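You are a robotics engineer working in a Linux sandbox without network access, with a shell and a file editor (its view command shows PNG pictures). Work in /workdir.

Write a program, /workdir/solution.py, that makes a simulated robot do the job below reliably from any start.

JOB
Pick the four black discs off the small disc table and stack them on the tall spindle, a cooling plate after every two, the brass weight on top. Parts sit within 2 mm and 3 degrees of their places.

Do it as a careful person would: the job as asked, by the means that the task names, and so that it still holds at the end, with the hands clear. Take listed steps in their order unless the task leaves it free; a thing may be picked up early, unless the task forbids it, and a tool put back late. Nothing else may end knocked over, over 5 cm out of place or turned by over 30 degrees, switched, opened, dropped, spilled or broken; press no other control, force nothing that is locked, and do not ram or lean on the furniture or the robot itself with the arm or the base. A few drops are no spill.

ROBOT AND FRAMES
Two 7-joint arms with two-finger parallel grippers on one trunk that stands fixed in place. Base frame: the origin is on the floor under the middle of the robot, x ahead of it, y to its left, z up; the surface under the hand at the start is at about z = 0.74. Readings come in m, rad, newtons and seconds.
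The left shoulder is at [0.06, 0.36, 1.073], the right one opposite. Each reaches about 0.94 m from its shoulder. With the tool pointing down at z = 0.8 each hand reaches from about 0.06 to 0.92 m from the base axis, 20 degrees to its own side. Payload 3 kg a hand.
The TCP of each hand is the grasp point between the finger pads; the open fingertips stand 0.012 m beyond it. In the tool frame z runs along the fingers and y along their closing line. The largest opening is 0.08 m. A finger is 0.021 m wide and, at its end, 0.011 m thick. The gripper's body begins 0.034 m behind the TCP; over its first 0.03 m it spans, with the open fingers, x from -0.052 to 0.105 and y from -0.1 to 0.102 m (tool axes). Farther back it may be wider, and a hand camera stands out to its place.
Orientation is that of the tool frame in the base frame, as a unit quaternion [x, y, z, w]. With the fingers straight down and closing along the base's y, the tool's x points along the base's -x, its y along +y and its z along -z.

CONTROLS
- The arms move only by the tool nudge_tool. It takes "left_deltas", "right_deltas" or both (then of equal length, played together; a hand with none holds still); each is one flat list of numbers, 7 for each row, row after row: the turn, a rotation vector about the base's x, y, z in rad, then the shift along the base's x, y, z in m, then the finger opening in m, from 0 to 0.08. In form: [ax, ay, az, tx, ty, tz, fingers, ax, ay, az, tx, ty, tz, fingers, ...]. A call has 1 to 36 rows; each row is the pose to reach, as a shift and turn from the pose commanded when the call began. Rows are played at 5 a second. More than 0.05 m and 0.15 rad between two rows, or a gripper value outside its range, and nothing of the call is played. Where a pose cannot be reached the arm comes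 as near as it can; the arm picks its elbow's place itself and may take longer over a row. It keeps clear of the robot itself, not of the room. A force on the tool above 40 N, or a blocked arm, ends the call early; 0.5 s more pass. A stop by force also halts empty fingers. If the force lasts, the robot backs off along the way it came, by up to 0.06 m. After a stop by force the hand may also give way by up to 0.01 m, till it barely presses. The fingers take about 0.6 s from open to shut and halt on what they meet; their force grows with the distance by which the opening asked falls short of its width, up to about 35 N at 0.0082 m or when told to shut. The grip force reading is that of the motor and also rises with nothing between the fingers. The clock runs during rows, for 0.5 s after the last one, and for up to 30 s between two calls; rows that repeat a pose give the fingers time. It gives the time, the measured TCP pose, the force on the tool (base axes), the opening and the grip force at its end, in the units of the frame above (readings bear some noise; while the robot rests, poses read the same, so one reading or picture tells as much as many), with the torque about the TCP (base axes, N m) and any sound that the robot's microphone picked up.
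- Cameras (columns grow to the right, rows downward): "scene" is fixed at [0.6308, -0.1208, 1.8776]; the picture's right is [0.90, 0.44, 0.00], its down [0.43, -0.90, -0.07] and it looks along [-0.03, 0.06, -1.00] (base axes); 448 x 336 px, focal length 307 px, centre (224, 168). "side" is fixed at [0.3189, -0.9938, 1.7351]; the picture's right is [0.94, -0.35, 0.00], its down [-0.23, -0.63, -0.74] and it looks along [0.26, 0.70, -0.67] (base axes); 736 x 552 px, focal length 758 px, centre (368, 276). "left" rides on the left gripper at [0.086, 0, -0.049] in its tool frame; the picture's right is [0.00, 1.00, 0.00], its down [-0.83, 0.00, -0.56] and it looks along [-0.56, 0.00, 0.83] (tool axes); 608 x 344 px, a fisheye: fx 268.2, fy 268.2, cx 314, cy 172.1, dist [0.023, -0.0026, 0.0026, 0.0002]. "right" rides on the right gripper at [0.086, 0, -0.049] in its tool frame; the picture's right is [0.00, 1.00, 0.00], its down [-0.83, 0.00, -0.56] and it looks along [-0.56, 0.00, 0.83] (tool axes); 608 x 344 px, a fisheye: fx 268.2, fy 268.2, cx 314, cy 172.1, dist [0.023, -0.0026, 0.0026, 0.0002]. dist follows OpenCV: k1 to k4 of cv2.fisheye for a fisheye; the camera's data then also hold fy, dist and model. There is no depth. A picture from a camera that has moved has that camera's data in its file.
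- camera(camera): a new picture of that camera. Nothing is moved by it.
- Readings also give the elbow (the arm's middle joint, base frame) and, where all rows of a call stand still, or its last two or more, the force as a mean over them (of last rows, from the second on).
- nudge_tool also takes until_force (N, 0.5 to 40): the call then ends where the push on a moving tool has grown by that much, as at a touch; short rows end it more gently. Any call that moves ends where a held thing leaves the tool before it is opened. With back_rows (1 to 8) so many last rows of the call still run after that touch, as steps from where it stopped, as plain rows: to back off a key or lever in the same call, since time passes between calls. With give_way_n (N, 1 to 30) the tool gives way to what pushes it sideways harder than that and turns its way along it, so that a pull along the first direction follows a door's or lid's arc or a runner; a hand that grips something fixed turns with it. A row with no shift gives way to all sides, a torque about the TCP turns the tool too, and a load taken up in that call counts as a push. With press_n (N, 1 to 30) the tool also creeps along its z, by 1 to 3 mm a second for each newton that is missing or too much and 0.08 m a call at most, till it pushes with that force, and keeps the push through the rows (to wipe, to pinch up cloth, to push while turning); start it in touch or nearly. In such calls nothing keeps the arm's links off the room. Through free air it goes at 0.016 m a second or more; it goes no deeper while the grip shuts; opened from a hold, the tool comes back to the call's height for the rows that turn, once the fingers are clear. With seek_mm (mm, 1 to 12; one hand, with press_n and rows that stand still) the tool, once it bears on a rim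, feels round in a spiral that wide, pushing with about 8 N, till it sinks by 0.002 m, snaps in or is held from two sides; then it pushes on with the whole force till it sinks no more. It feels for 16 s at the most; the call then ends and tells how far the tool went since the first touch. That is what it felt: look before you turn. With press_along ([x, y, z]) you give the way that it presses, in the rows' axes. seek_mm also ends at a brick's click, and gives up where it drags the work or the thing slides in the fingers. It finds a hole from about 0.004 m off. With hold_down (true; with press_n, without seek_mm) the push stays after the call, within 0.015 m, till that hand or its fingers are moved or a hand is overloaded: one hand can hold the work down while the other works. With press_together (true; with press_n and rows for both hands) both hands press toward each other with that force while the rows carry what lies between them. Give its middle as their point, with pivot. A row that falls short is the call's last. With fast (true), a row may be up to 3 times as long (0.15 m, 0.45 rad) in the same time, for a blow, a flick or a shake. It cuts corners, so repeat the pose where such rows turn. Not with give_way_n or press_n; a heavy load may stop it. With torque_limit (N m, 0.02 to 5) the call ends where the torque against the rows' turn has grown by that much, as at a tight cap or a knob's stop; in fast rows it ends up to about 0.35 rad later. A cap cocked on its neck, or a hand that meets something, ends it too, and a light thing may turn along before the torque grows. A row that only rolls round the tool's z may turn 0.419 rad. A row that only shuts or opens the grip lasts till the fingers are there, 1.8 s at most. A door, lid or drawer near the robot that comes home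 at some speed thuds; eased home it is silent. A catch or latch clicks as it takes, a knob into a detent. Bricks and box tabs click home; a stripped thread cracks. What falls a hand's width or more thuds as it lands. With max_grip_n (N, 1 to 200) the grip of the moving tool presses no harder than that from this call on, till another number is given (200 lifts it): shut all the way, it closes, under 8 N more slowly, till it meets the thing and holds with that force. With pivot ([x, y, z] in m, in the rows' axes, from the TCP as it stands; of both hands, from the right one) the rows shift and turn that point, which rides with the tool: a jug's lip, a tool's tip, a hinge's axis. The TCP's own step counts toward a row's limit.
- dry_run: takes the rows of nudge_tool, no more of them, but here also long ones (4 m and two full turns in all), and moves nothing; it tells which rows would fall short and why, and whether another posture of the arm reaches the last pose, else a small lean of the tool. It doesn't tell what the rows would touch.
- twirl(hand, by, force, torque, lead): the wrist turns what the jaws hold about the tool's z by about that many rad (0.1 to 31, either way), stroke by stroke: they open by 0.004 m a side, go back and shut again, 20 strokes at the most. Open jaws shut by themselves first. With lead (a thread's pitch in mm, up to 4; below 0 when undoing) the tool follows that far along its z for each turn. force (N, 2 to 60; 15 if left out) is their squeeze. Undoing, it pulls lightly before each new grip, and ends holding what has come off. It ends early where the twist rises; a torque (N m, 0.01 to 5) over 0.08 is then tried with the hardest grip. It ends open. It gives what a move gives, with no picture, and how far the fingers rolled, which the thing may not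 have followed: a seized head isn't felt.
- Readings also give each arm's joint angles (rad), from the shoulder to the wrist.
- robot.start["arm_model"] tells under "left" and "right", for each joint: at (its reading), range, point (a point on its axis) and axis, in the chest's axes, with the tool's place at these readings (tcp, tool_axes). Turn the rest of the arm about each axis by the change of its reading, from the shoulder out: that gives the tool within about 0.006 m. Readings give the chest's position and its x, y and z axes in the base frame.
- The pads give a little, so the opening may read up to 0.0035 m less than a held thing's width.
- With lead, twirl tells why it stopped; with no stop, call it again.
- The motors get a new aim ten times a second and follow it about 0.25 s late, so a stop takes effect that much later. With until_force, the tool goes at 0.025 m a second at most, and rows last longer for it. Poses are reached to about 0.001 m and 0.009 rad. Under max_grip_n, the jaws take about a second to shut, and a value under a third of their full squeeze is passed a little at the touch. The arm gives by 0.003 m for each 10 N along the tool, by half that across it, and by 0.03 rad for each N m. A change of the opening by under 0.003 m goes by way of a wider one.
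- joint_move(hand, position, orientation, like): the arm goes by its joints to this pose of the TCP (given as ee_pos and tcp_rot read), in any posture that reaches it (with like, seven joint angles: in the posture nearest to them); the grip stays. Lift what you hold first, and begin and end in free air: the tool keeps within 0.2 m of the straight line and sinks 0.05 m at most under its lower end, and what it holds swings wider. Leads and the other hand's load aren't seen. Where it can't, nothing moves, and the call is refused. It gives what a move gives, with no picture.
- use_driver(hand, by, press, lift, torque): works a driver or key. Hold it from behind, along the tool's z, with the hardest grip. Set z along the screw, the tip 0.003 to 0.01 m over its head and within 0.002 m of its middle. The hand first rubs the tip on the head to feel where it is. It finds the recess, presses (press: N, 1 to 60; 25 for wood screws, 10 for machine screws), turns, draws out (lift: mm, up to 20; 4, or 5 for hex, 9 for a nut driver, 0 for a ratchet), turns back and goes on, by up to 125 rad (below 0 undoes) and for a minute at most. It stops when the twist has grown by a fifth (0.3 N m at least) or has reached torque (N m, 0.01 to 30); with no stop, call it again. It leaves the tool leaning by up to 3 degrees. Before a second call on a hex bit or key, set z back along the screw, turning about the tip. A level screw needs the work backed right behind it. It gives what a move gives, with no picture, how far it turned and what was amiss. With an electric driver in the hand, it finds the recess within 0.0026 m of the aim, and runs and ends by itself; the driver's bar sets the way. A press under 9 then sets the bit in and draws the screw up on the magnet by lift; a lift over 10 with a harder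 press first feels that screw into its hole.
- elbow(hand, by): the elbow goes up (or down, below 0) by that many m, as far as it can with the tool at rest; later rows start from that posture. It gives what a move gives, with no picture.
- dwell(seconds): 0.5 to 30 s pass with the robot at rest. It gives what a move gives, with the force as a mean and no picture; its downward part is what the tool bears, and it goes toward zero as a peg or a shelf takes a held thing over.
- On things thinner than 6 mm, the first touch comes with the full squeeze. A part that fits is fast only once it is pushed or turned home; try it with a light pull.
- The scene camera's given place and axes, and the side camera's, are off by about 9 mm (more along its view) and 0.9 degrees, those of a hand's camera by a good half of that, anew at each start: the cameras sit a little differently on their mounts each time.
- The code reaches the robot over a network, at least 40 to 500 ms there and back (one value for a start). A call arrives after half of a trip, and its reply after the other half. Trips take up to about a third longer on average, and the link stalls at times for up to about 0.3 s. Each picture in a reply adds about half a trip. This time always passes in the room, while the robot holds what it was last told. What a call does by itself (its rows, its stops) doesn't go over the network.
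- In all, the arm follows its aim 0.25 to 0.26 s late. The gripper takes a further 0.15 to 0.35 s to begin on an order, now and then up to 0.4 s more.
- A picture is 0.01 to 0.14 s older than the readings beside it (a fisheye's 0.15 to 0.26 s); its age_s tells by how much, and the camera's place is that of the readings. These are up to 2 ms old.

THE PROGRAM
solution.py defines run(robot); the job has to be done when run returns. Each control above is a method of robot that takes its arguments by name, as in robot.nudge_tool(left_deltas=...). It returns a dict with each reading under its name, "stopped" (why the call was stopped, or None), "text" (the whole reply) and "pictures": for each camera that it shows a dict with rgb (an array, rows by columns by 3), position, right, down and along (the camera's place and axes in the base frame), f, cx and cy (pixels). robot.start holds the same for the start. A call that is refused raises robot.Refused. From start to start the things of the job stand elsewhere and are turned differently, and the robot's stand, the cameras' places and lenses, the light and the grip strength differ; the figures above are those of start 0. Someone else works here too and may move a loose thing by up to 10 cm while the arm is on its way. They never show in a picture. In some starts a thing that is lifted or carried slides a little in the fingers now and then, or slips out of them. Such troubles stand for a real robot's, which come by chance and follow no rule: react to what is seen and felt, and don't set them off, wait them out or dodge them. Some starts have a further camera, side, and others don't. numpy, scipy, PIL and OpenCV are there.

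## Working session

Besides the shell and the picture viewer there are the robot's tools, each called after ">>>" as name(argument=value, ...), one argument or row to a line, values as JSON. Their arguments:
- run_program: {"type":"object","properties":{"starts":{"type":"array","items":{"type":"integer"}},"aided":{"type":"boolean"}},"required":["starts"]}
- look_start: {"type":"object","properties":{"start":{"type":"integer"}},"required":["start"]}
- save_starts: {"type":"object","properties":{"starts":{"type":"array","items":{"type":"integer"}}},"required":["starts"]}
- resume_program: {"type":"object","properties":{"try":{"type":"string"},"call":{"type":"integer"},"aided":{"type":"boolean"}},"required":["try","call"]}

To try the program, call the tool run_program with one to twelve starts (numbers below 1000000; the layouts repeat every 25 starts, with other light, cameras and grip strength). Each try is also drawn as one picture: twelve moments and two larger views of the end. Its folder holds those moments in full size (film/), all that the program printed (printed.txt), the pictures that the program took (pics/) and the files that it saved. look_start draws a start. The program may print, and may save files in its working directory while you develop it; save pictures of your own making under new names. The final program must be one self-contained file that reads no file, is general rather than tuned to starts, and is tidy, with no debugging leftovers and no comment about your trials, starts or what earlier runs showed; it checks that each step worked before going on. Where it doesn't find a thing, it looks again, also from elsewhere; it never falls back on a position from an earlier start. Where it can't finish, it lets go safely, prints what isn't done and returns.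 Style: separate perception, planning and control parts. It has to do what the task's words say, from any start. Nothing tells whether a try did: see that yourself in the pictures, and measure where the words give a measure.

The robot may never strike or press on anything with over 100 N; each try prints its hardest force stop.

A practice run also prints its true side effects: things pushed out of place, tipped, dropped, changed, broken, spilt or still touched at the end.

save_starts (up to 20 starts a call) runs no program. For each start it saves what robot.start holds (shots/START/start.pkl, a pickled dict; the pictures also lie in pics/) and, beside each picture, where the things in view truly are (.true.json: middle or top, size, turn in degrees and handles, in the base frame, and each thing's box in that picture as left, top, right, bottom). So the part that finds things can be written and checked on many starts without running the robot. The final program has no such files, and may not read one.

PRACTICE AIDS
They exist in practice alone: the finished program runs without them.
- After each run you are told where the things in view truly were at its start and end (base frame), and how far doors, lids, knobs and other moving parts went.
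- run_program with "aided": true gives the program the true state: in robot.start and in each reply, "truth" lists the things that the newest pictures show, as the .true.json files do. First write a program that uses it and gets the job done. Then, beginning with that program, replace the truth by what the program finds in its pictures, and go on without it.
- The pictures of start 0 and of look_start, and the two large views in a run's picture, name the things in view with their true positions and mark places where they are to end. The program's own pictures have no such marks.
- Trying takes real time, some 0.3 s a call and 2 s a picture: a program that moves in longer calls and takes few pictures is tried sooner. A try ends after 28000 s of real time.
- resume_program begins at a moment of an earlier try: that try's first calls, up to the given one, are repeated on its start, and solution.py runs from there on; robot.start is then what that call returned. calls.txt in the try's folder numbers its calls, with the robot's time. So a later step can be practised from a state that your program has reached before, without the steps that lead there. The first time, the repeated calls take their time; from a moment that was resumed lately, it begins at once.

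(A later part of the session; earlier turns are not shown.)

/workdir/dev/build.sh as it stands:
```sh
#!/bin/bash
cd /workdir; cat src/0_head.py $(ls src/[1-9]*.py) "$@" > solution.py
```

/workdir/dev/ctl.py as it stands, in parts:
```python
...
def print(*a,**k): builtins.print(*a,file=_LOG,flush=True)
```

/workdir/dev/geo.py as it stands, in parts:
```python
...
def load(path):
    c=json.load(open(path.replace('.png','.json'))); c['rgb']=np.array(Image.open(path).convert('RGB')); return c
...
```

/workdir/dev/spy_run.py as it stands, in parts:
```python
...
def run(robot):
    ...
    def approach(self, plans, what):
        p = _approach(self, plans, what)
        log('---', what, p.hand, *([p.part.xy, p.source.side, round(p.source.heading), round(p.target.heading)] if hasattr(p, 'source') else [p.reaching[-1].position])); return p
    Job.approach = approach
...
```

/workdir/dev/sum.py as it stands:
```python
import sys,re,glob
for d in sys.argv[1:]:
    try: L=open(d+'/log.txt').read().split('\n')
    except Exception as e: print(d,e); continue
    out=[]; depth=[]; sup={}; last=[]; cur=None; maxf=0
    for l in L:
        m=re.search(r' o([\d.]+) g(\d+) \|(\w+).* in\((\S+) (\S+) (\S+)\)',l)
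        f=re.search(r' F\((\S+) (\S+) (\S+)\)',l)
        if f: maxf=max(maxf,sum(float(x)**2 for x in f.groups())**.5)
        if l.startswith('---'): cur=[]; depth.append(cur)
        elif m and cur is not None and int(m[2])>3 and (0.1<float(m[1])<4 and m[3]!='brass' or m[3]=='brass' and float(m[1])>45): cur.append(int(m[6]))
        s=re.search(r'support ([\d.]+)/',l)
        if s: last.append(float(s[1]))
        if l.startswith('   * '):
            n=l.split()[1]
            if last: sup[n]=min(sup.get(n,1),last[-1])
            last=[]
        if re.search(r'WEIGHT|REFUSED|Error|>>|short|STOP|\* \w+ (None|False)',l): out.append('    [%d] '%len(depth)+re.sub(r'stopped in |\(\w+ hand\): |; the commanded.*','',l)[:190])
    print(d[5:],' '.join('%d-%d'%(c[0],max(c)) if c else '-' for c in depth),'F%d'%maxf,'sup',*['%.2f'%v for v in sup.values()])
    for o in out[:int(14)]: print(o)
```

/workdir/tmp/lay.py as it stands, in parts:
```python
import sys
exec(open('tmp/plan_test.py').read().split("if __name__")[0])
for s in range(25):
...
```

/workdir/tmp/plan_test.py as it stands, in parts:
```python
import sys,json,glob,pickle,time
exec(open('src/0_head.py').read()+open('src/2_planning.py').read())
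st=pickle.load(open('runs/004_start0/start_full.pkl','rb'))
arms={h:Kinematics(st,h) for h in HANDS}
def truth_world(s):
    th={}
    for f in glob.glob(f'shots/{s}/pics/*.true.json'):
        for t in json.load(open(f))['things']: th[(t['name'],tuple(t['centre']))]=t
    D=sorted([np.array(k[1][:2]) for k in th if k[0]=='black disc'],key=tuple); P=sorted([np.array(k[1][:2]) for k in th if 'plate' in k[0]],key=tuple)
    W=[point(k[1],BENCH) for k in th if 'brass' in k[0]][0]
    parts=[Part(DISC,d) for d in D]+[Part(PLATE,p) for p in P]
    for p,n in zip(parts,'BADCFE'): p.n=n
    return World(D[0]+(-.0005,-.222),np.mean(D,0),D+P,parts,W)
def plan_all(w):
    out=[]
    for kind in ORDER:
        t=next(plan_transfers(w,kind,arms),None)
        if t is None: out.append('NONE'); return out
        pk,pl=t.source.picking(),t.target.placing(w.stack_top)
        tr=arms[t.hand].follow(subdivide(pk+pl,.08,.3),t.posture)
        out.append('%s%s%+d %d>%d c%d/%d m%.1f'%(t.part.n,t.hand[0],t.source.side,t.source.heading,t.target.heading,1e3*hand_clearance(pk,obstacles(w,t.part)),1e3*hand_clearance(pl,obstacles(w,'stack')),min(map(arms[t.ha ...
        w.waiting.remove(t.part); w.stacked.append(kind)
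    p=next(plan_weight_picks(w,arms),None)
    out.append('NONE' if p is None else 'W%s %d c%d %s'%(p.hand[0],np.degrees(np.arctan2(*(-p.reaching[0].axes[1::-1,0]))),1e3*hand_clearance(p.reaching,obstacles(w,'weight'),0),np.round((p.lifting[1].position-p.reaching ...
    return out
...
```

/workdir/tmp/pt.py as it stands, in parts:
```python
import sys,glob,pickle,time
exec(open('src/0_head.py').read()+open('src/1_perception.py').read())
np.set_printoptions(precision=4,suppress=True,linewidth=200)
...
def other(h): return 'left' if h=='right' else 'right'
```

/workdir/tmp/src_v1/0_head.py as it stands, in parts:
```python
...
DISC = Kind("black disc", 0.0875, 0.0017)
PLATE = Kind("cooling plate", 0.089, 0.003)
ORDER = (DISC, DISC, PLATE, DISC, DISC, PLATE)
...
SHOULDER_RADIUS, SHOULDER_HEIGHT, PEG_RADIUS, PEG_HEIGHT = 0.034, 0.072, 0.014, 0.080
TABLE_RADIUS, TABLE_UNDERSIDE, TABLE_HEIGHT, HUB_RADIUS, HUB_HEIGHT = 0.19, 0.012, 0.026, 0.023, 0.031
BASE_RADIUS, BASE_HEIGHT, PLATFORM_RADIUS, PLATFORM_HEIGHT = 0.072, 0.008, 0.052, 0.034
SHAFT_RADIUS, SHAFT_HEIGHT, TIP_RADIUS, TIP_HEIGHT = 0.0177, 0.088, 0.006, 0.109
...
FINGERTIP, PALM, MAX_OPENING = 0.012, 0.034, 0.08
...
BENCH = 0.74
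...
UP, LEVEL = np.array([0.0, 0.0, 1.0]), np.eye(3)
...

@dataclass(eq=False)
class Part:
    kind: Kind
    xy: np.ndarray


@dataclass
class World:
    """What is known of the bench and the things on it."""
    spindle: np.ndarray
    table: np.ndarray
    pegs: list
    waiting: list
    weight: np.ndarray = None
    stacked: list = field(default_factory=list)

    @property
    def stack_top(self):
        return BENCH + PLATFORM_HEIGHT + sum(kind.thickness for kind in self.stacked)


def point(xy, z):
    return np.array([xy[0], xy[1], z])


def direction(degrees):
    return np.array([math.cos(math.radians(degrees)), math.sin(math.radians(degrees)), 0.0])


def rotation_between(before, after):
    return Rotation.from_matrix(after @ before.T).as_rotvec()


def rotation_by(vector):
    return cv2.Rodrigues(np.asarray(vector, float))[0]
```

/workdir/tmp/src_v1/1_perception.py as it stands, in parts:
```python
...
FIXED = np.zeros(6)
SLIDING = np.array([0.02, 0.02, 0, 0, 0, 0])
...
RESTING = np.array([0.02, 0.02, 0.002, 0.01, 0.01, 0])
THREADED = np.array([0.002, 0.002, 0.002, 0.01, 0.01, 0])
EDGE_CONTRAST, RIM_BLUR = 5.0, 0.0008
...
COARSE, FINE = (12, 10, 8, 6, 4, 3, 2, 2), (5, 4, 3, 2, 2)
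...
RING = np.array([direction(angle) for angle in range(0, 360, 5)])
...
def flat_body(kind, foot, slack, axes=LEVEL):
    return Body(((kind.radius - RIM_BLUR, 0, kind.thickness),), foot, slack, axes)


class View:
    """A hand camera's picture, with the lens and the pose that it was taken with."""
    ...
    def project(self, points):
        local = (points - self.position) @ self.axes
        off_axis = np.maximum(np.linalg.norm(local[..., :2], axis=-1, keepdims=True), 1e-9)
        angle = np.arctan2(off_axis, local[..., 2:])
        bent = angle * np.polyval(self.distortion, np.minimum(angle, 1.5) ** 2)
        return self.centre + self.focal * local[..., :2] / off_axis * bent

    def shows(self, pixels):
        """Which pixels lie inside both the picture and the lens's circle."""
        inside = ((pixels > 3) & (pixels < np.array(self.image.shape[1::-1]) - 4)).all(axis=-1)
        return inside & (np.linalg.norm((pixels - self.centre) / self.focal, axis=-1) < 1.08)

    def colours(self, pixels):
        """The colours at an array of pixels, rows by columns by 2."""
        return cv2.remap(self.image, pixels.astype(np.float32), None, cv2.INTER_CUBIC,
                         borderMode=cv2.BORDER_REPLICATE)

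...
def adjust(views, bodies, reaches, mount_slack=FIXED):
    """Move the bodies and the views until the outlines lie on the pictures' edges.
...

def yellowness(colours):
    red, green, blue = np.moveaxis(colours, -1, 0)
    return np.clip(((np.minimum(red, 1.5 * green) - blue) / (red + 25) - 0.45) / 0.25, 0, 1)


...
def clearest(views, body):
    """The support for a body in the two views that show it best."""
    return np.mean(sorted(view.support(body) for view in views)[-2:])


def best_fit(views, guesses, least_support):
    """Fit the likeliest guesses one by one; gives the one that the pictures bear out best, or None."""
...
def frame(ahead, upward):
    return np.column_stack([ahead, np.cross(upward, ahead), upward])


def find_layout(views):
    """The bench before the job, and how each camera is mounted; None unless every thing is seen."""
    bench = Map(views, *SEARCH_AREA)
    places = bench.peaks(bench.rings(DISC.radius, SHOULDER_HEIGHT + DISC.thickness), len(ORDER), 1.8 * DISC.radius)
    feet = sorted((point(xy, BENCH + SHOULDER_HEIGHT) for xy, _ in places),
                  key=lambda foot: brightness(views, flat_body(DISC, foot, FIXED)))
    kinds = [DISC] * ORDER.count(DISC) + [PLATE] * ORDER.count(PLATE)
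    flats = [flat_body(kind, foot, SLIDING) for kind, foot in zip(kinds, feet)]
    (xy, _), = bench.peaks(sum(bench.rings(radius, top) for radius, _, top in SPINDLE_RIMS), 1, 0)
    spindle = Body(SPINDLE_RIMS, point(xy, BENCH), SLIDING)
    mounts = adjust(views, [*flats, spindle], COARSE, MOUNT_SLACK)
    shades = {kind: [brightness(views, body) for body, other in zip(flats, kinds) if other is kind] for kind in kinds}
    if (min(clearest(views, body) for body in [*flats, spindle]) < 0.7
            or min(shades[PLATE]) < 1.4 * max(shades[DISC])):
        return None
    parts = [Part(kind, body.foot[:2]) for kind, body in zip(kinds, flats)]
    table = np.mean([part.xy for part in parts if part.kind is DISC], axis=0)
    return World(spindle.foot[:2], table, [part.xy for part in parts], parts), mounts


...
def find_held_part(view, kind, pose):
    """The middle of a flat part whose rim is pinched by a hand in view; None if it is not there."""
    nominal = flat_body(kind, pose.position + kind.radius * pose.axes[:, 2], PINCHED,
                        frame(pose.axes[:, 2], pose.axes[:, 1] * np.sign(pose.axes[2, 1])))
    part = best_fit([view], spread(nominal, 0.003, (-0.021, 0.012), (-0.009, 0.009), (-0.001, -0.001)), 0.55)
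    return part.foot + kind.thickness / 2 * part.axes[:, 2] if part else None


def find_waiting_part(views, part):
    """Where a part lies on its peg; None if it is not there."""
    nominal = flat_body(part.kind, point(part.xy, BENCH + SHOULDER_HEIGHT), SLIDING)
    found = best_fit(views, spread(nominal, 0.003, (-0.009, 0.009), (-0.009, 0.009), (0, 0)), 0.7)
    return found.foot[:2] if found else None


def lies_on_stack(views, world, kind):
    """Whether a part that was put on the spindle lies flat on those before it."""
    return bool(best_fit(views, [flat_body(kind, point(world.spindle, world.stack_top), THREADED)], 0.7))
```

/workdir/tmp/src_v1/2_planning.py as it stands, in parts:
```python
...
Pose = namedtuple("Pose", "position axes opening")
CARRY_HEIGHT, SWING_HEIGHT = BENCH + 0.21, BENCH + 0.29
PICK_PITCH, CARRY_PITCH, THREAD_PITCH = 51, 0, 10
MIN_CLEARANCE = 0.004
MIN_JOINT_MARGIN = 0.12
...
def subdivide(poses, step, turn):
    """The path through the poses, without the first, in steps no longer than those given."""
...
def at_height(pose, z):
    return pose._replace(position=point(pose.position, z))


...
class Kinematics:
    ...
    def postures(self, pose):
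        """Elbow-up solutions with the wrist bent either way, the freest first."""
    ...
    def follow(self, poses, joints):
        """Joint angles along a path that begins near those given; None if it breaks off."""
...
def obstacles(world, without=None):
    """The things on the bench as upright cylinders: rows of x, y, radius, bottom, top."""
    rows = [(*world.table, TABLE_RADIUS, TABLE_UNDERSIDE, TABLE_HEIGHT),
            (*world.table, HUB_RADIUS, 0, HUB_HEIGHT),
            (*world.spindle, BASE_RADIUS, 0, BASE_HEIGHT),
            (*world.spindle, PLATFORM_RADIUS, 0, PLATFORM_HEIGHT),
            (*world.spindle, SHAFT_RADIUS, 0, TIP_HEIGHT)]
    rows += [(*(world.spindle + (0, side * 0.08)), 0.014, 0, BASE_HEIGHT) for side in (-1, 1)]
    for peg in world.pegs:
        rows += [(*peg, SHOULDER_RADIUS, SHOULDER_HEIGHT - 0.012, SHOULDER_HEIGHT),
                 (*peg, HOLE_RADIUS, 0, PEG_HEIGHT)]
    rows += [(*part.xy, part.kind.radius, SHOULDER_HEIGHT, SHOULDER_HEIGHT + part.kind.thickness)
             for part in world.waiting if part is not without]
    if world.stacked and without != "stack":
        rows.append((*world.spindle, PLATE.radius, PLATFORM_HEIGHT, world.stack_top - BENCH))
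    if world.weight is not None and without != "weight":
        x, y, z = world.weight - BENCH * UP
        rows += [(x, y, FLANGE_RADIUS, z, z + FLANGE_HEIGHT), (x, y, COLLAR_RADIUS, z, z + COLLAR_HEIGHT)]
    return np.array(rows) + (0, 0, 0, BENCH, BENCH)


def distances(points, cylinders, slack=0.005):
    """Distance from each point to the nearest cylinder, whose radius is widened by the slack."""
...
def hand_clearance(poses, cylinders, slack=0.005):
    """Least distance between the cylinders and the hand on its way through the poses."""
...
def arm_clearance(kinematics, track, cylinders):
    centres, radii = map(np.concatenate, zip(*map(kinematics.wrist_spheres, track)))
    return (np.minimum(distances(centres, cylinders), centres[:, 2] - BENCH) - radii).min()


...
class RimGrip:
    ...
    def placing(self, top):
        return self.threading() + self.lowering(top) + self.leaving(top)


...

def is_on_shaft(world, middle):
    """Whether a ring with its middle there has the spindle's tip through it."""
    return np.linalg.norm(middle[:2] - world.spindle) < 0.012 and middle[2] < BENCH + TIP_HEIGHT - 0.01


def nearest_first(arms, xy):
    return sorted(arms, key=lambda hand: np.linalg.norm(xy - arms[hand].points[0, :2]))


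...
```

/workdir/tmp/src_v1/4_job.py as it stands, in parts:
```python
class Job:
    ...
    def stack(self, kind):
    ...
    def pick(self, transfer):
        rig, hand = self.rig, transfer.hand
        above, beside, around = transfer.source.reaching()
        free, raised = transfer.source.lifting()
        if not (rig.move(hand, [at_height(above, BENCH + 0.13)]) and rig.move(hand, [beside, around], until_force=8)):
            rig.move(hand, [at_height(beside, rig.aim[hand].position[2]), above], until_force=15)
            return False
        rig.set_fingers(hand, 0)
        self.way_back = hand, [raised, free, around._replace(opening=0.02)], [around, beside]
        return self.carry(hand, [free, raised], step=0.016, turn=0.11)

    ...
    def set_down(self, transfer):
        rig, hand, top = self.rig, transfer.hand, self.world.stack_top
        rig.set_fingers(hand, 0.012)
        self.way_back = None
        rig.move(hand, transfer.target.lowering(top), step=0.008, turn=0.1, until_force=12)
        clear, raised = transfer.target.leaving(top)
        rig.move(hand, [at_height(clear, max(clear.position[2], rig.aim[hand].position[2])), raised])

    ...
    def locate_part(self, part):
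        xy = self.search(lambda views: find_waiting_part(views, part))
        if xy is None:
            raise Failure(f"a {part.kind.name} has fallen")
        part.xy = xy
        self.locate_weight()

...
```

```bash
cd /workdir && python3 - <<'EOF'
import re
def sub(path, old, new, count=1):
    s=open(path).read(); assert old in s, (path, old[:60]); open(path,'w').write(s.replace(old,new) if count==0 else s.replace(old,new,count))
sub('src/0_head.py','''class Part:
    kind: Kind
    xy: np.ndarray
''','''class Part:
    """A disc or a plate; foot is the middle of its underside."""
    kind: Kind
    foot: np.ndarray
    normal: np.ndarray = field(default_factory=UP.copy)
    fallen: bool = False
''')
p='src/1_perception.py'
sub(p,'''    parts = [Part(kind, body.foot[:2]) for kind, body in zip(kinds, flats)]
    table = np.mean([part.xy for part in parts if part.kind is DISC], axis=0)
    return World(spindle.foot[:2], table, [part.xy for part in parts], parts), mounts''','''    parts = [Part(kind, body.foot) for kind, body in zip(kinds, flats)]
    table = np.mean([part.foot[:2] for part in parts if part.kind is DISC], axis=0)
    return World(spindle.foot[:2], table, [part.foot[:2] for part in parts], parts), mounts''')
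sub(p,'point(part.xy, BENCH + SHOULDER_HEIGHT), SLIDING)','point(part.foot, BENCH + SHOULDER_HEIGHT), SLIDING)')
sub(p,'return found.foot[:2] if found else None','return found.foot if found else None')
sub('src/4_job.py','part.xy = xy','part.foot = xy')
p='src/2_planning.py'
s=open(p).read()
a=s.index('@dataclass\nclass RimGrip'); b=s.index('def is_on_shaft')
new='''@dataclass
class RimGrip:
    """A hand that points at a flat part's middle, with one finger above its rim and one below."""
    part: Part
    side: int
    heading: float = 0
    bite: Bite = BITES[0]

    def pose(self, pitch, opening, inside, height, finger, along):
        """The pose that puts a point of a finger's pad so far inside the rim and so high over the underside.

        finger is 1 for the upper one and -1 for the lower; along is measured from the TCP.
        """
        normal, tilt = self.part.normal, math.radians(pitch)
        forward = unit(np.cross(direction(self.heading + 90), normal))
        tool_z = forward * math.cos(tilt) - normal * math.sin(tilt)
        upward = forward * math.sin(tilt) + normal * math.cos(tilt)
        axes = np.column_stack([np.cross(self.side * upward, tool_z), self.side * upward, tool_z])
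        target = self.part.foot + height * normal - (self.part.kind.radius - inside) * forward
        return Pose(target - finger * opening / 2 * upward - along * tool_z, axes, opening)

    def reaching(self):
        """Poses above the rim, beside it and around it."""
        pitch, depth = self.bite
        overlap, tilt = depth + FINGERTIP, math.radians(pitch)
        opening = overlap * math.tan(tilt) + 0.015 / math.cos(tilt)
        beside, around = (self.pose(pitch, opening, inside, -0.004, -1, -depth)
                          for inside in (-0.013 - overlap * math.cos(tilt), 0))
        return [at_height(beside, CARRY_HEIGHT), beside, around]

    def lifting(self):
        """Poses that ease the pinched part off its support, and raise it while bringing it level."""
        pitch, depth = self.bite
        free = self.pose(0.45 * pitch, 0, depth + 0.006, 0.055, 1, 0)
        level = replace(self, part=Part(self.part.kind, self.part.foot)).pose(0, 0, 0, 0, 1, 0)
        return [free, Pose(point(free.position, CARRY_HEIGHT), level.axes, 0)]

    def threading(self, centre_in_tool=None):
        """Poses that hold the part high above the spindle, over its tip and on its shaft."""
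        if centre_in_tool is None:
            centre_in_tool = np.array([0, 0, self.part.kind.radius - 0.02])
        poses = []
        for pitch, z in ((0, CARRY_HEIGHT), (THREAD_PITCH / 2, BENCH + TIP_HEIGHT + 0.015), (THREAD_PITCH, 0)):
            axes = self.pose(pitch, 0, 0, 0, 1, 0).axes
            poses.append(Pose(point(self.part.foot, z) - axes @ centre_in_tool, axes, 0))
        return poses[:2] + [at_height(poses[2], BENCH + 0.098)]

    def lowering(self):
        """Poses that guide the loose rim down onto the stack, slip off it and smooth it down."""
        steps = ((30, 0.02, 0.022, BENCH + 0.085 - self.part.foot[2]), (50, 0.024, 0.025, 0.026),
                 (52, 0.024, 0.013, 0.02), (54, 0.024, 0.013, self.part.kind.thickness + 0.006))
        return [self.pose(*step, 1, FINGERTIP) for step in steps]

    def leaving(self):
        clear = self.pose(50, 0.024, -0.015, 0.035, 1, FINGERTIP)
        return [clear, at_height(clear, SWING_HEIGHT)]

    def picking(self):
        reaching = self.reaching()
        return [at_height(reaching[0], SWING_HEIGHT), *reaching, reaching[-1]._replace(opening=0), *self.lifting()]

    def placing(self):
        return self.threading() + self.lowering() + self.leaving()


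Transfer = namedtuple("Transfer", "hand posture path part source target")


def facing(kinematics, xy):
    offset = xy[:2] - kinematics.points[0, :2]
    return math.degrees(math.atan2(offset[1], offset[0]))


def grip_options(kinematics, grip, bend, path_of, cylinders, count=3):
    """The best headings to one side of the arm's own direction, as (score, grip, posture)."""
    clear = []
    for turn in range(14, 100, 6):
        turned = replace(grip, heading=facing(kinematics, grip.part.foot) + bend * turn)
        if abs(turned.heading) < 100:
            clearance = hand_clearance(path_of(turned), cylinders)
            if clearance >= MIN_CLEARANCE:
                clear.append((min(clearance, 0.015) / 0.015 - abs(turn - 55) / 150, turned))
    options = []
    for score, turned in sorted(clear, key=lambda option: -option[0]):
        path = path_of(turned)
        for posture in kinematics.postures(path[0]):
            margin = kinematics_margin(kinematics, path, posture, cylinders)
            if margin:
                options.append((score + min(margin, 0.5) / 0.5, turned, posture))
                break
        if len(options) == count:
            break
    return options


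def kinematics_margin(kinematics, path, posture, cylinders):
    """How far the joints stay from their limits along a path; 0 if the arm cannot follow it freely."""
    track = kinematics.follow(subdivide(path, 0.08, 0.3), posture)
    if not track or arm_clearance(kinematics, track, cylinders) < 0:
        return 0
    return min(map(kinematics.margin, track))


def plan_transfers(world, kind, arms):
    """Yield ways to bring a part of this kind to the spindle: the nearer arm's first, and the deeper bites."""
    parts = [part for part in world.waiting if part.kind is kind]
    parts = [part for part in parts if part.fallen] or parts
    seat = Part(kind, point(world.spindle, world.stack_top))
    for hand in nearest_first(arms, np.mean([part.foot[:2] for part in parts], axis=0)):
        kinematics = arms[hand]
        targets = {(side, bend): grip_options(kinematics, RimGrip(seat, side), bend, RimGrip.placing,
                                              obstacles(world, "stack"))
                   for side, bend in itertools.product((1, -1), (1, -1))}
        for bite in BITES:
            candidates = []
            for part, (side, bend) in itertools.product(parts, filter(targets.get, targets)):
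                sources = grip_options(kinematics, RimGrip(part, side, bite=bite), bend, RimGrip.picking,
                                       obstacles(world, part))
                for (a, source, posture), (b, target, _) in itertools.product(sources, targets[side, bend]):
                    transfer = Transfer(hand, posture, source.picking() + target.placing(), part, source, target)
                    candidates.append((min(a, b) + 0.3 * (a + b) - part.foot[0], transfer))
            for _, transfer in sorted(candidates, key=lambda candidate: -candidate[0]):
                if kinematics_margin(kinematics, transfer.path, transfer.posture, obstacles(world, transfer.part)):
                    yield transfer


'''
open(p,'w').write(s[:a]+new+s[b:])
sub(p,'PICK_PITCH, CARRY_PITCH, THREAD_PITCH = 51, 0, 10\n','''THREAD_PITCH = 10
# How steeply the fingers meet a rim, and how far behind the TCP it then lies.
Bite = namedtuple("Bite", "pitch depth")
BITES = (Bite(38, 0.022), Bite(44, 0.018), Bite(51, 0.008))
''')
sub(p,'''    rows += [(*part.xy, part.kind.radius,''','''    rows += [(*part.foot[:2], part.kind.radius,''')
sub(p,'''    rows = [(*world.table, TABLE_RADIUS''','''    rows = [(*world.table, 2, -0.5, 0),
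            (*world.table, TABLE_RADIUS''')
sub(p,'(np.minimum(distances(centres, cylinders), centres[:, 2] - BENCH) - radii).min()','(distances(centres, cylinders) - radii).min()')
sub('src/0_head.py','def direction(degrees):','''def unit(vector):
    return vector / np.linalg.norm(vector)


def direction(degrees):''')
p='src/4_job.py'
sub(p,'''        rig, hand, top = self.rig, transfer.hand, self.world.stack_top
''','''        rig, hand = self.rig, transfer.hand
''')
sub(p,'lowering(top)','lowering()'); sub(p,'leaving(top)','leaving()')
sub('src/1_perception.py','(-0.021, 0.012), (-0.009, 0.009)','(-0.033, 0.012), (-0.009, 0.009)')
sub('dev/spy_run.py','p.part.xy, p.source.side,','p.part.foot, p.source.side, tuple(p.source.bite),')
p='tmp/plan_test.py'
sub(p,'[Part(DISC,d) for d in D]+[Part(PLATE,p) for p in P]','[Part(DISC,point(d,0.812)) for d in D]+[Part(PLATE,point(p,0.812)) for p in P]')
sub(p,'placing(w.stack_top)','placing()')
sub(p,"'%s%s%+d %d>%d c%d/%d m%.1f'%(t.part.n,t.hand[0],t.source.side,","'%s%s%+d p%d %d>%d c%d/%d m%.1f'%(t.part.n,t.hand[0],t.source.side,t.source.bite.pitch,")
EOF
export OMP_NUM_THREADS=1; (python3 tmp/plan_test.py 0 1 2 3 4 5 6 7 8 9 10 11 12 > tmp/pa.txt 2>&1 & python3 tmp/plan_test.py 13 14 15 16 17 18 19 20 21 22 23 24 > tmp/pb.txt 2>&1; wait); cat tmp/pa.txt tmp/pb.txt | sed 's/ m0\.[0-9]//g; s/ m1\.[0-9]//g' | cut -c1-200
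```

```text
0 1s NONE
1 1s NONE
2 0s NONE
3 0s NONE
4 0s NONE
5 0s NONE
6 0s NONE
7 0s NONE
8 0s NONE
9 0s NONE
10 1s NONE
11 1s NONE
12 0s NONE
13 0s NONE
14 1s NONE
15 1s NONE
16 1s NONE
17 1s NONE
18 0s NONE
19 1s NONE
20 0s NONE
21 0s NONE
22 1s NONE
23 1s NONE
24 1s NONE
```

```bash
cd /workdir && cat > tmp/t1.py <<'EOF'
exec(open('tmp/plan_test.py').read().split("if __name__")[0])
w=truth_world(0)
g=RimGrip(Part(DISC,point(w.spindle,w.stack_top)),1,-40)
cyl=obstacles(w,'stack')
for p in g.placing():
    print(p.position.round(3), round(hand_clearance([p],cyl),4), round(hand_clearance([p],cyl[1:]),4))
for b in BITES:
  g=RimGrip(w.waiting[4],1,40,b); cyl=obstacles(w,w.waiting[4])
  print(b,[ (round(hand_clearance([p],cyl),4), round(hand_clearance([p],cyl[1:]),4)) for p in g.picking()])
EOF
python3 tmp/t1.py
```

```text
[ 0.527 -0.102  0.95 ] 0.03 0.03
[ 0.527 -0.102  0.87 ] 0.03 0.03
[ 0.528 -0.102  0.838] 0.0035 0.0075
[ 0.517 -0.093  0.822] 0.0036 0.0036
[ 0.518 -0.094  0.801] 0.0032 0.0032
[ 0.509 -0.086  0.796] 0.0044 0.0044
[ 0.509 -0.086  0.784] 0.0039 0.0039
[ 0.487 -0.068  0.81 ] 0.0041 0.0041
[ 0.487 -0.068  1.03 ] 0.03 0.03
Bite(pitch=38, depth=0.022) [(0.03, 0.03), (0.03, 0.03), (np.float64(0.013), 0.03), (np.float64(0.011), np.float64(0.011)), (np.float64(0.0041), np.float64(0.0041)), (0.03, 0.03), (0.03, 0.03)]
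Bite(pitch=44, depth=0.018) [(0.03, 0.03), (0.03, 0.03), (np.float64(0.0237), np.float64(0.0288)), (np.float64(0.011), np.float64(0.011)), (np.float64(0.0049), np.float64(0.0049)), (0.03, 0.03), (0.03, 0.03)]
Bite(pitch=51, depth=0.008) [(0.03, 0.03), (0.03, 0.03), (np.float64(0.0252), np.float64(0.0252)), (np.float64(0.0111), np.float64(0.0111)), (np.float64(0.0114), np.float64(0.0114)), (0.03, 0.03), (0.03, 0.03)]
```

```bash
cd /workdir && sed -i 's/^THREAD_PITCH = 10/THREAD_PITCH = 12/' src/2_planning.py && export OMP_NUM_THREADS=1; (python3 tmp/plan_test.py 0 1 2 3 4 5 6 7 8 9 10 11 12 > tmp/pa.txt 2>&1 & python3 tmp/plan_test.py 13 14 15 16 17 18 19 20 21 22 23 24 > tmp/pb.txt 2>&1; wait); cat tmp/pa.txt tmp/pb.txt | sed 's/ m0\.[0-9]//g; s/ m1\.[0-9]//g; s/|W.*//; s/[+-]1 p/ p/g; s/>[-0-9]*//g' | cut -c1-200
```

```text
0 13s Bl p51 27 c10/5|Al p51 47 c10/5|Fr p38 57 c4/5|Cl p51 50 c8/5|Dl p51 34 c5/5|Er p38 67 c4/5
1 17s Bl p51 38 c10/5|Al p51 58 c10/5|Fr p38 64 c4/5|Dl p51 42 c10/5|Cl p51 57 c8/5|Er p51 -38 c11/5
2 12s Bl p51 24 c10/5|Al p51 52 c10/5|Fr p38 57 c4/5|Dl p51 33 c10/5|Cl p51 49 c8/5|Er p38 62 c4/5
3 10s Al p51 43 c10/5|Bl p51 25 c10/5|Fr p38 53 c4/5|Dl p51 32 c10/5|Cl p51 46 c8/5|Er p38 63 c4/5
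4 13s Bl p51 40 c10/5|Al p51 64 c10/5|Fr p38 66 c4/5|Dl p51 40 c10/5|Cl p51 58 c8/5|Er p38 64 c4/5
5 15s Bl p51 38 c10/5|Al p51 58 c10/5|Fr p38 76 c4/5|Dl p51 42 c10/5|Cl p51 57 c8/5|Er p38 67 c4/5
6 14s Bl p51 38 c10/5|Al p51 58 c10/5|Fr p38 64 c4/5|Dl p51 42 c10/5|Cl p51 57 c8/5|Er p38 67 c4/5
7 12s Bl p51 40 c10/5|Al p51 65 c10/5|Fr p38 66 c4/5|Cl p51 46 c8/5|Dl p51 40 c5/5|Er p38 64 c4/5
8 12s Bl p51 24 c10/5|Al p51 52 c10/5|Fr p38 57 c4/5|Cl p51 49 c8/5|Dl p51 33 c5/5|Er p38 62 c4/5
9 13s Bl p51 29 c10/5|Al p51 58 c10/5|Fr p38 61 c4/5|Dl p51 37 c10/5|Cl p51 65 c9/5|Er p38 66 c4/5
10 11s Bl p51 20 c10/5|Al p51 46 c10/5|Fr p38 53 c4/5|Dl p51 29 c10/5|Cl p51 45 c8/5|Er p38 64 c4/5
11 11s Bl p51 27 c10/5|Al p51 47 c10/5|Fr p38 57 c4/5|Dl p51 34 c10/5|Cl p51 50 c8/5|Er p38 49 c4/5
12 16s Bl p51 38 c10/5|Al p51 58 c10/5|Fr p38 64 c4/5|Dl p51 42 c10/5|Cl p51 57 c8/5|Er p38 67 c4/5
13 14s Bl p51 29 c10/5|Al p51 58 c10/5|Fr p38 61 c4/5|Dl p51 37 c10/5|Cl p51 65 c9/5|Er p51 -39 c11/5
14 16s Bl p51 38 c10/5|Al p51 58 c10/5|Fr p38 64 c4/5|Dl p51 42 c10/5|Cl p51 57 c8/5|Er p38 67 c4/5
15 11s Bl p51 20 c10/5|Al p51 46 c10/5|Fr p38 59 c4/5|Dl p51 29 c10/5|Cl p51 45 c8/5|Er p38 64 c4/5
16 11s Bl p51 27 c10/5|Al p51 47 c10/5|Fr p38 -18 c4/5|Dl p51 34 c10/5|Cl p51 50 c8/5|Er p38 67 c4/5
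17 13s Bl p51 40 c10/5|Al p51 65 c10/5|Fr p38 66 c4/5|Dl p51 40 c10/5|Cl p51 58 c8/5|Er p51 -41 c11/5
18 12s Bl p51 29 c10/5|Al p51 58 c10/5|Fr p38 61 c4/5|Dl p51 37 c10/5|Cl p51 65 c9/5|Er p38 66 c4/5
19 12s Bl p51 24 c10/5|Al p51 52 c10/5|Fr p38 57 c4/5|Dl p51 33 c10/5|Cl p51 49 c8/5|Er p38 62 c4/5
20 12s Bl p51 40 c10/5|Al p51 65 c10/5|Fr p38 66 c4/5|Dl p51 40 c10/5|Cl p51 58 c8/5|Er p38 64 c4/5
21 12s Bl p51 29 c10/5|Al p51 58 c10/5|Fr p38 61 c4/5|Dl p51 37 c10/5|Cl p51 65 c9/5|Er p38 66 c4/5
22 14s Bl p51 36 c10/5|Al p51 58 c10/5|Fr p38 65 c4/5|Dl p51 41 c10/5|Cl p51 57 c8/5|Er p44 62 c4/5
23 11s Bl p51 20 c10/5|Al p51 46 c10/5|Fr p38 53 c4/5|Dl p51 29 c10/5|Cl p51 45 c8/5|Er p38 64 c4/5
24 12s Bl p51 46 c10/5|Al p51 65 c10/5|Fr p44 -17 c4/5|Dl p51 44 c10/5|Cl p51 62 c8/5|El p38 47 c4/5
```

```bash
cd /workdir && dev/build.sh dev/harness.py dev/spy_run.py
```

```text
(no output)
```

>>> run_program(
  starts=[20,50,53,24],
  aided=true,
)

```text
start 20: the program ran to its end; ended at 261 s after 138 calls; force stops 0; side effects: none; picture: runs/028_start20/film.png
truly, at the start (base frame, m): black disc middle [0.529, 0.384, 0.813], turned -90.0 degrees; black disc middle [0.529, 0.177, 0.813], turned -90.0 degrees; small cooling plate middle [0.736, -0.03, 0.813], turned -90.0 degrees; black disc middle [0.736, 0.384, 0.813], turned -90.0 degrees; black disc middle [0.736, 0.177, 0.813], turned -90.0 degrees; small cooling plate middle [0.736, -0.24, 0.813], turned -90.0 degrees; brass ring weight middle [0.503, -0.235, 0.757], turned 106.0 degrees
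truly, at the end (base frame, m): black disc middle [0.528, -0.045, 0.776], turned -140.0 degrees; black disc middle [0.528, -0.045, 0.775], turned -117.0 degrees; small cooling plate middle [0.528, -0.045, 0.784], turned -96.0 degrees; black disc middle [0.528, -0.045, 0.782], turned -130.0 degrees; black disc middle [0.528, -0.045, 0.781], turned -116.0 degrees; small cooling plate middle [0.528, -0.045, 0.778], turned -98.0 degrees; brass ring weight middle [0.528, -0.045, 0.803], turned 105.0 degrees
Done: four discs, two cooling plates and the brass weight are on the spindle.

start 50: the program ran to its end; ended at 285 s after 149 calls; force stops 0; side effects: none; picture: runs/028_start50/film.png
truly, at the start (base frame, m): black disc middle [0.579, 0.284, 0.813], turned -90.0 degrees; black disc middle [0.579, 0.077, 0.813], turned -90.0 degrees; small cooling plate middle [0.786, -0.13, 0.813], turned -90.0 degrees; black disc middle [0.786, 0.284, 0.813], turned -90.0 degrees; black disc middle [0.786, 0.077, 0.813], turned -90.0 degrees; small cooling plate middle [0.786, -0.34, 0.813], turned -90.0 degrees; brass ring weight middle [0.66, -0.035, 0.757], turned -172.0 degrees
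truly, at the end (base frame, m): black disc middle [0.578, -0.145, 0.776], turned -130.0 degrees; black disc middle [0.578, -0.144, 0.775], turned -109.0 degrees; small cooling plate middle [0.578, -0.145, 0.784], turned -78.0 degrees; black disc middle [0.578, -0.144, 0.781], turned -129.0 degrees; black disc middle [0.578, -0.145, 0.782], turned -112.0 degrees; small cooling plate middle [0.578, -0.145, 0.778], turned -64.0 degrees; brass ring weight middle [0.578, -0.145, 0.803], turned -171.0 degrees
Done: four discs, two cooling plates and the brass weight are on the spindle.

start 53: the program ran to its end; ended at 261 s after 137 calls; force stops 0; side effects: none; picture: runs/028_start53/film.png
truly, at the start (base frame, m): black disc middle [0.629, 0.233, 0.813], turned -90.0 degrees; black disc middle [0.629, 0.026, 0.813], turned -90.0 degrees; small cooling plate middle [0.836, -0.18, 0.813], turned -90.0 degrees; black disc middle [0.836, 0.233, 0.813], turned -90.0 degrees; black disc middle [0.836, 0.026, 0.813], turned -90.0 degrees; small cooling plate middle [0.836, -0.39, 0.813], turned -90.0 degrees; brass ring weight middle [0.628, -0.374, 0.757], turned 96.0 degrees
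truly, at the end (base frame, m): black disc middle [0.628, -0.195, 0.776], turned -126.0 degrees; black disc middle [0.628, -0.195, 0.775], turned -109.0 degrees; small cooling plate middle [0.628, -0.195, 0.784], turned -88.0 degrees; black disc middle [0.628, -0.195, 0.782], turned -110.0 degrees; black disc middle [0.628, -0.195, 0.781], turned -113.0 degrees; small cooling plate middle [0.628, -0.195, 0.778], turned -86.0 degrees; brass ring weight middle [0.628, -0.195, 0.803], turned 97.0 degrees
Done: four discs, two cooling plates and the brass weight are on the spindle.

start 24: the program ran to its end; ended at 332 s after 150 calls; force stops 0; side effects: none; picture: runs/028_start24/film.png
truly, at the start (base frame, m): black disc middle [0.529, 0.434, 0.813], turned -90.0 degrees; black disc middle [0.529, 0.227, 0.813], turned -90.0 degrees; small cooling plate middle [0.736, 0.02, 0.813], turned -90.0 degrees; black disc middle [0.736, 0.434, 0.813], turned -90.0 degrees; black disc middle [0.736, 0.227, 0.813], turned -90.0 degrees; small cooling plate middle [0.736, -0.19, 0.813], turned -90.0 degrees; brass ring weight middle [0.49, -0.151, 0.757], turned -57.0 degrees
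truly, at the end (base frame, m): black disc middle [0.528, 0.005, 0.776], turned -136.0 degrees; black disc middle [0.528, 0.005, 0.775], turned -117.0 degrees; small cooling plate middle [0.528, 0.005, 0.784], turned -118.0 degrees; black disc middle [0.528, 0.005, 0.782], turned -132.0 degrees; black disc middle [0.528, 0.005, 0.781], turned -116.0 degrees; small cooling plate middle [0.528, 0.005, 0.778], turned -97.0 degrees; brass ring weight middle [0.528, 0.005, 0.803], turned -56.0 degrees
Done: four discs, two cooling plates and the brass weight are on the spindle.
```

```bash
cd /workdir && python3 dev/lifts.py runs/028_*; python3 dev/sum.py runs/028_* | grep -v "as much as was asked"; awk '/^---/{n++} n==6' runs/028_start50/log.txt | head -24 | cut -c1-200
```

```text
028_start20  G29 dl  -13> -12 g28  |dl  -18> -16 g28  |Pr  -27> -32 g28  |dl  -17> -16 g28  |dl  -17> -16 g28  |Pr  -28> -25 g28!
028_start24  G26 dl  -17>DROP g 0  |dl  -13> -14 g26  |Pr  -28> -34 g26  |dl  -14> -14 g26  |dl  -14> -10 g26  |Pl  -28> -31 g26 
028_start50  G32 dl  -17>  -2 g31  |dl  -19> -16 g31  |Pr  -24> -24 g31  |dl  -16> -15 g 9  |dl  -15> -12 g31  |Pr  -29> -26 g31 
028_start53  G26 dl  -13> -12 g25  |dl  -17> -16 g25  |Pr  -23> -23 g25  |dl  -11> -12 g24  |dl  -14> -14 g23  |Pr  -25> -23 g25 
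028_start20 75-76 72-72 57-65 71-71 71-73 64-65 11-12 F13 sup 0.79 0.89 0.85 0.85 0.86
    [6] 109 rn t202 (0.709 -0.078 0.847) p24 F(0 2 10) o3.6 g28 |small (0.738 -0.025 0.824) t22 in(-2 3 64) STOP row 4 the held thing left the tool
028_start24 73-73 74-76 55-57 74-74 78-79 58-58 10-10 12-12 F12 sup 0.76 0.78 0.88 0.83 0.83
    [7] 128 rn t275 (0.488 -0.154 0.875) p90 F(-1 -0 1) o0.1 g20 |brass (0.489 -0.158 0.757) t0 in(-0 -4 118) STOP row 7 the held thing left the tool
028_start50 85-87 72-74 65-65 72-72 76-76 - 63-65 9-10 F13 sup 0.77 0.75 0.85 0.96 0.83 0.77
028_start53 75-75 71-71 66-67 76-76 74-74 66-66 10-11 F13 sup 0.81 0.86 0.76 0.71 0.63
--- cooling plate right [ 0.7859 -0.1292  0.812 ] 1 (38, 0.022) 68 79
106 rn t190 (0.749 -0.221 0.869) p38 F(-0 -0 0) o46.1 g0 |small (0.786 -0.130 0.813) t0 in(-0 16 112)
107 rn t193 (0.749 -0.220 0.817) p38 F(-0 -0 -2) o46.1 g0 |small (0.786 -0.130 0.813) t0 in(0 57 79) STOP stopped in row 3 (right hand): the force on the tool changed by as much as was asked; the comm
108 rn t199 (0.746 -0.221 0.949) p38 F(-1 -1 -2) o46.1 g0
109 rn t201 (0.747 -0.221 0.949) p38 F(0 0 0) o47.9 g0
110 rn t204 (0.747 -0.223 1.032) p38 F(-0 -0 0) o47.9 g0
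111 rj t207 (0.525 -0.433 1.147) p79 F(0 -0 -0) o47.9 g0
112 cam left
113 cam right
     fit [ 0.7865 -0.1303  0.812 ] support 0.96/0.70
   * find_waiting_part [ 0.7866 -0.1304  0.812 ] 0.1s
114 cam left
115 cam right
     fit [ 0.661  -0.0368  0.7399] support 0.81/0.70
   * find_weight [ 0.6613 -0.0369  0.74  ] 0.6s
116 rj t212 (0.749 -0.221 1.030) p38 F(0 1 -0) o47.9 g0
117 dry right {}
```

```bash
cd /workdir && ls runs/027_start50/pics | tail -30 | tr '\n' ' '; cat runs/027_start50/pics/$(ls runs/027_start50/pics | grep json | tail -1); echo; tail -32 runs/027_start50/calls.txt | cut -c1-100 | head -14
```

```text
147_left.json 147_left.png 149_left.json 149_left.png 151_left.json 151_left.png 153_right.json 153_right.png 156_right.json 156_right.png 158_right.json 158_right.png 160_right.json 160_right.png 162_left.json 162_left.png 164_left.json 164_left.png 167_left.json 167_left.png 169_left.json 169_left.png 171_right.json 171_right.png 173_right.json 173_right.png 175_right.json 175_right.png 178_right.json 178_right.png {"position": [0.6187, -0.1891, 1.1709], "right": [-0.9962, -0.0871, -0.0019], "down": [-0.0762, 0.8603, 0.5041], "along": [-0.0423, 0.5023, -0.8636], "f": 268.2, "cx": 314.0, "cy": 172.1, "fy": 268.2, "dist": [0.023, -0.0026, 0.0026, 0.0002], "model": "fisheye", "age_s": 0.232}
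118 213.6 s joint_move
119 213.7 s camera
120 216.5 s joint_move
121 216.7 s camera
122 218.8 s joint_move
123 218.9 s camera
124 222.4 s joint_move
125 222.5 s camera
126 224.3 s joint_move
127 224.4 s camera
128 227.3 s joint_move
129 227.4 s camera
130 229.5 s joint_move
131 229.6 s camera
```

```bash
cd /workdir && python3 - <<'EOF'
def sub(path, old, new, count=1):
    s=open(path).read(); assert old in s, (path, old[:60]); open(path,'w').write(s.replace(old,new,count))
p='src/2_planning.py'
sub(p,'BITES = (Bite(38, 0.022), Bite(44, 0.018), Bite(51, 0.008))','BITES = (Bite(38, 0.02), Bite(45, 0.018), Bite(52, 0.015), Bite(52, 0.008))')
sub(p,'''        return [at_height(reaching[0], SWING_HEIGHT), *reaching, reaching[-1]._replace(opening=0), *self.lifting()]''',
'''        pinching = reaching[-1]._replace(opening=reaching[-1].opening - 0.024)
        return [at_height(reaching[0], SWING_HEIGHT), *reaching, pinching, *self.lifting()]''')
p='src/1_perception.py'
sub(p,'''def yellowness(colours):''','''class Space:
    """The edges that several views show, gathered in the cells of the space over the bench."""
    CELL = 0.005

    def __init__(self, views, low, high):
        ticks = [np.arange(a, b, self.CELL) for a, b in zip(point(low, BENCH), point(high, BENCH + 0.18))]
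        self.places = np.stack(np.meshgrid(*ticks, indexing="ij"), axis=-1).transpose(2, 0, 1, 3)
        tensors, seen = 0, 0
        for view in views:
            pixels = view.project(self.places)
            shown = view.shows(pixels).astype(np.float32)
            slopes = np.stack(np.gradient(np.array([view.colours(layer) for layer in pixels]), axis=(1, 2, 0)), -1)
            scale = shown / ((slopes ** 2).sum(axis=(3, 4)) + EDGE_CONTRAST ** 2)
            tensors, seen = tensors + slopes.swapaxes(3, 4) @ slopes * scale[..., None, None], seen + shown
        tensors /= np.maximum(seen, 0.6 * len(views))[..., None, None]
        self.tensors = tensors.reshape(*seen.shape, 9)

    def best_ring(self, radius, axes, height):
        """The place at a height round which the edges best follow a tilted circle, and how well."""
        score = 0
        for outward in RING[::3] @ axes.T:
            along = np.cross(axes[:, 2], outward)
            x, y, z = np.rint((radius * outward + height * UP) / self.CELL).astype(int)
            fit = self.tensors[z] @ (np.eye(3) - 3 * np.outer(along, along)).astype(np.float32).ravel()
            score += np.roll(fit, (-x, -y), axis=(0, 1))
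        return score


def yellowness(colours):''')
EOF
cat > tmp/fall_data.py <<'EOF'
import sys,glob,json,pickle,time,re,os
exec(open('src/0_head.py').read()+open('src/1_perception.py').read())
np.set_printoptions(precision=4,suppress=True,linewidth=200)
from PIL import Image
def pics(d):
    out=[]
    for f in sorted(glob.glob(d+'/pics/*.json')):
        if f.endswith('.true.json'): continue
        m=json.load(open(f)); 
        if m.get('model')!='fisheye': continue
        m['rgb']=np.array(Image.open(f[:-4]+'png').convert('RGB')); out.append((os.path.basename(f)[:-5],m))
    return out
if __name__=='__main__':
  cases=[]
  for d,truth,kinds in (('runs/027_start50',(0.827,-0.055,0.783),5),('runs/027_start53',(0.894,-0.314,0.781),5),('runs/023_start20',(0.822,-0.258,0.783),5),('runs/024_start20',(0.869,-0.275,0.741),5)):
    P=pics(d); print(d,[n for n,_ in P[:12]],[n for n,_ in P[-20:]])
EOF
python3 tmp/fall_data.py | cut -c1-700
```

```text
runs/027_start50 ['000_left', '000_right', '002_left', '004_left', '007_left', '009_left', '011_right', '014_right', '016_right', '019_right', '033_right', '036_right'] ['128_left', '129_right', '141_left', '142_right', '145_left', '147_left', '149_left', '151_left', '153_right', '156_right', '158_right', '160_right', '162_left', '164_left', '167_left', '169_left', '171_right', '173_right', '175_right', '178_right']
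runs/027_start53 ['000_left', '000_right', '002_left', '004_left', '007_left', '009_left', '011_right', '014_right', '016_right', '019_right', '033_right', '036_right'] ['127_left', '128_right', '141_left', '142_right', '145_left', '147_left', '149_left', '151_left', '153_right', '156_right', '158_right', '160_right', '162_left', '165_left', '167_left', '169_left', '171_right', '173_right', '176_right', '178_right']
runs/023_start20 ['000_left', '000_right', '002_left', '005_left', '007_left', '010_left', '012_right', '014_right', '017_right', '019_right', '034_right', '037_right'] ['133_left', '134_right', '148_left', '149_right', '151_left', '153_left', '155_left', '157_left', '160_right', '162_right', '164_right', '166_right', '168_left', '171_left', '173_left', '175_left', '177_right', '179_right', '182_right', '184_right']
runs/024_start20 ['000_left', '000_right', '002_left', '004_left', '007_left', '009_left', '011_right', '014_right', '016_right', '019_right', '033_right', '036_right'] ['127_left', '128_right', '140_left', '141_right', '143_left', '145_left', '148_left', '150_left', '152_right', '154_right', '156_right', '159_right', '161_left', '163_left', '165_left', '167_left', '170_right', '172_right', '174_right', '176_right']
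```

```bash
cd /workdir && python3 - <<'EOF'
p='src/1_perception.py'
s=open(p).read()
a=s.index('class Space:'); b=s.index('def yellowness')
s=s[:a]+'''class Space:
    """The edges that several views show, gathered in the cells of the space over the bench."""
    CELL = 0.005

    def __init__(self, views, low, high):
        x, y, z = (np.arange(a, b, self.CELL) for a, b in zip(point(low, BENCH), point(high, BENCH + 0.18)))
        self.places = np.stack(np.meshgrid(x, y, z, indexing="ij"), axis=-1).transpose(2, 0, 1, 3)
        tensors, seen = 0, 0
        for view in views:
            pixels = view.project(self.places)
            shown = view.shows(pixels).astype(np.float32)
            colours = gaussian_filter(np.array([view.colours(layer) for layer in pixels]), (0.6, 0.6, 0.6, 0))
            slopes = np.stack(np.gradient(colours, axis=(1, 2, 0)), axis=-1)
            scale = shown / ((slopes ** 2).sum(axis=(3, 4)) + EDGE_CONTRAST ** 2)
            tensors, seen = tensors + slopes.swapaxes(3, 4) @ slopes * scale[..., None, None], seen + shown
        self.tensors = tensors.reshape(*seen.shape, 9) / np.maximum(seen, 0.6 * len(views))[..., None]

    def rings(self, radius, axes, layer):
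        """How well the edges round each place of a layer run along a tilted circle."""
        score = 0
        for outward in RING[::3] @ axes.T:
            along = np.cross(axes[:, 2], outward)
            x, y, z = np.rint(radius * outward / self.CELL).astype(int)
            fit = self.tensors[max(layer + z, 0)] @ np.float32(np.eye(3) - 3 * np.outer(along, along)).ravel()
            score += np.roll(fit, (-x, -y), axis=(0, 1))
        return score


'''+s[b:]
s=s.replace('''def lies_on_stack(''','''def resting_attitudes(kind):
    """Yield the axes of a flat part that lies or leans on something, and the height of its middle."""
    for floor, steepest in ((0, 56), (TABLE_HEIGHT, 42), (PLATFORM_HEIGHT + 0.008, 28), (SHOULDER_HEIGHT, 14)):
        for tilt in range(0, steepest + 1, 7):
            for azimuth in np.linspace(0, 360, max(tilt, 1), endpoint=False):
                axes = rotation_by(math.radians(tilt) * direction(azimuth))
                yield axes, floor + kind.radius * math.sin(math.radians(tilt))


def find_fallen_part(views, world, part):
    """A part that is no longer on its peg, as it lies now; None if it is not seen."""
    space = Space(views, np.min(world.pegs, axis=0) - 0.2, np.max(world.pegs, axis=0) + 0.25)
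    others = [other.foot for other in world.waiting if other is not part] + [point(world.spindle, world.stack_top)]
    free = np.min([np.linalg.norm(space.places - foot, axis=-1) for foot in others], axis=0) > 0.03
    peaks = []
    for axes, height in resting_attitudes(part.kind):
        layer = round(height / space.CELL)
        score = space.rings(part.kind.radius, axes, layer) * free[layer]
        foot = space.places[layer].reshape(-1, 3)[score.argmax()]
        peaks.append((score.max(), flat_body(part.kind, foot, LOOSE, axes)))
    guesses = [body for _, body in sorted(peaks, key=lambda peak: -peak[0])[:12]]
    global DEBUG; DEBUG = sorted(peaks, key=lambda peak: -peak[0])
    for body in guesses:
        adjust([copy.copy(view) for view in views], [body], COARSE[2:5])
    found = best_fit(views, guesses, 0.65)
    return Part(part.kind, found.foot, found.axes[:, 2], fallen=True) if found else None


def lies_on_stack(''')
s=s.replace('''THREADED = ''','''LOOSE = np.array([0.02, 0.02, 0.02, 0.2, 0.2, 0])
THREADED = ''')
open(p,'w').write(s)
p='tmp/fall_data.py'
s=open(p).read()
s=s[:s.index("    P=pics(d)")]+'''    P=pics(d); mk=lambda L,m:[View(n.split('_')[1],p,m[n.split('_')[1]]) for n,p in L]
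    w,m=find_layout(mk(P[2:10],dict(left=FIXED,right=FIXED)))
    w.stacked=list(ORDER[:5]); part=min([p for p in w.waiting if p.kind is PLATE],key=lambda p:np.linalg.norm(p.foot-truth)); w.waiting=[part]
    for V in (mk(P[-16:-8],m),mk(P[-8:],m),mk(P[-18:-16],m)):
        t0=time.time(); f=find_fallen_part(V,w,part)
        print(d,'%.1fs'%(time.time()-t0),f and ((f.foot+0.0015*f.normal-truth)*1e3).round(1),f and np.degrees(np.arccos(f.normal[2])).round(1), f and clearest(V,flat_body(PLATE,f.foot,FIXED,frame(unit(np.cross([0,1,0],f.normal)),f.normal))).round(2),
          'top',round(DEBUG[0][0],1),'wrong',[round(s,1) for s,b in DEBUG if np.linalg.norm(b.foot-truth)>0.04][:1])
'''
open(p,'w').write(s)
EOF
OMP_NUM_THREADS=1 python3 tmp/fall_data.py
```

```text
runs/027_start50 4.8s [0.5 1.2 1.6] 28.9 0.91 top 16.0 wrong [np.float32(16.0)]
runs/027_start50 4.8s [-0.2  1.3  1.8] 28.9 0.89 top 15.7 wrong [np.float32(15.7)]
runs/027_start50 2.5s [ -57.4 -163.8   33.3] 56.2 0.74 top 19.6 wrong [np.float32(19.6)]
runs/027_start53 5.0s [-137.4   61.4   30.1] 56.2 0.78 top 17.2 wrong [np.float32(17.2)]
runs/027_start53 5.0s [ 26.3 169.   13.4] 43.3 0.65 top 16.3 wrong [np.float32(16.3)]
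runs/027_start53 2.7s [ 38.5 112.1  14.1] 49.3 0.65 top 19.8 wrong [np.float32(19.8)]
runs/023_start20 4.8s [-20.9 246.6  37.2] 53.2 0.83 top 17.9 wrong [np.float32(17.9)]
runs/023_start20 4.7s [-23.4 213.4  16.2] 44.8 0.91 top 17.2 wrong [np.float32(17.2)]
runs/023_start20 2.5s [-10.9 217.6  18.7] 51.7 0.79 top 20.5 wrong [np.float32(20.5)]
runs/024_start20 4.9s [-50.  289.4  70.4] 56.7 0.87 top 18.2 wrong [np.float32(18.2)]
runs/024_start20 4.6s [-86.2 263.7  81.1] 44.8 0.77 top 17.0 wrong [np.float32(17.0)]
runs/024_start20 2.5s [-43.2 282.   49.9] 51.4 0.72 top 20.6 wrong [np.float32(20.6)]
```

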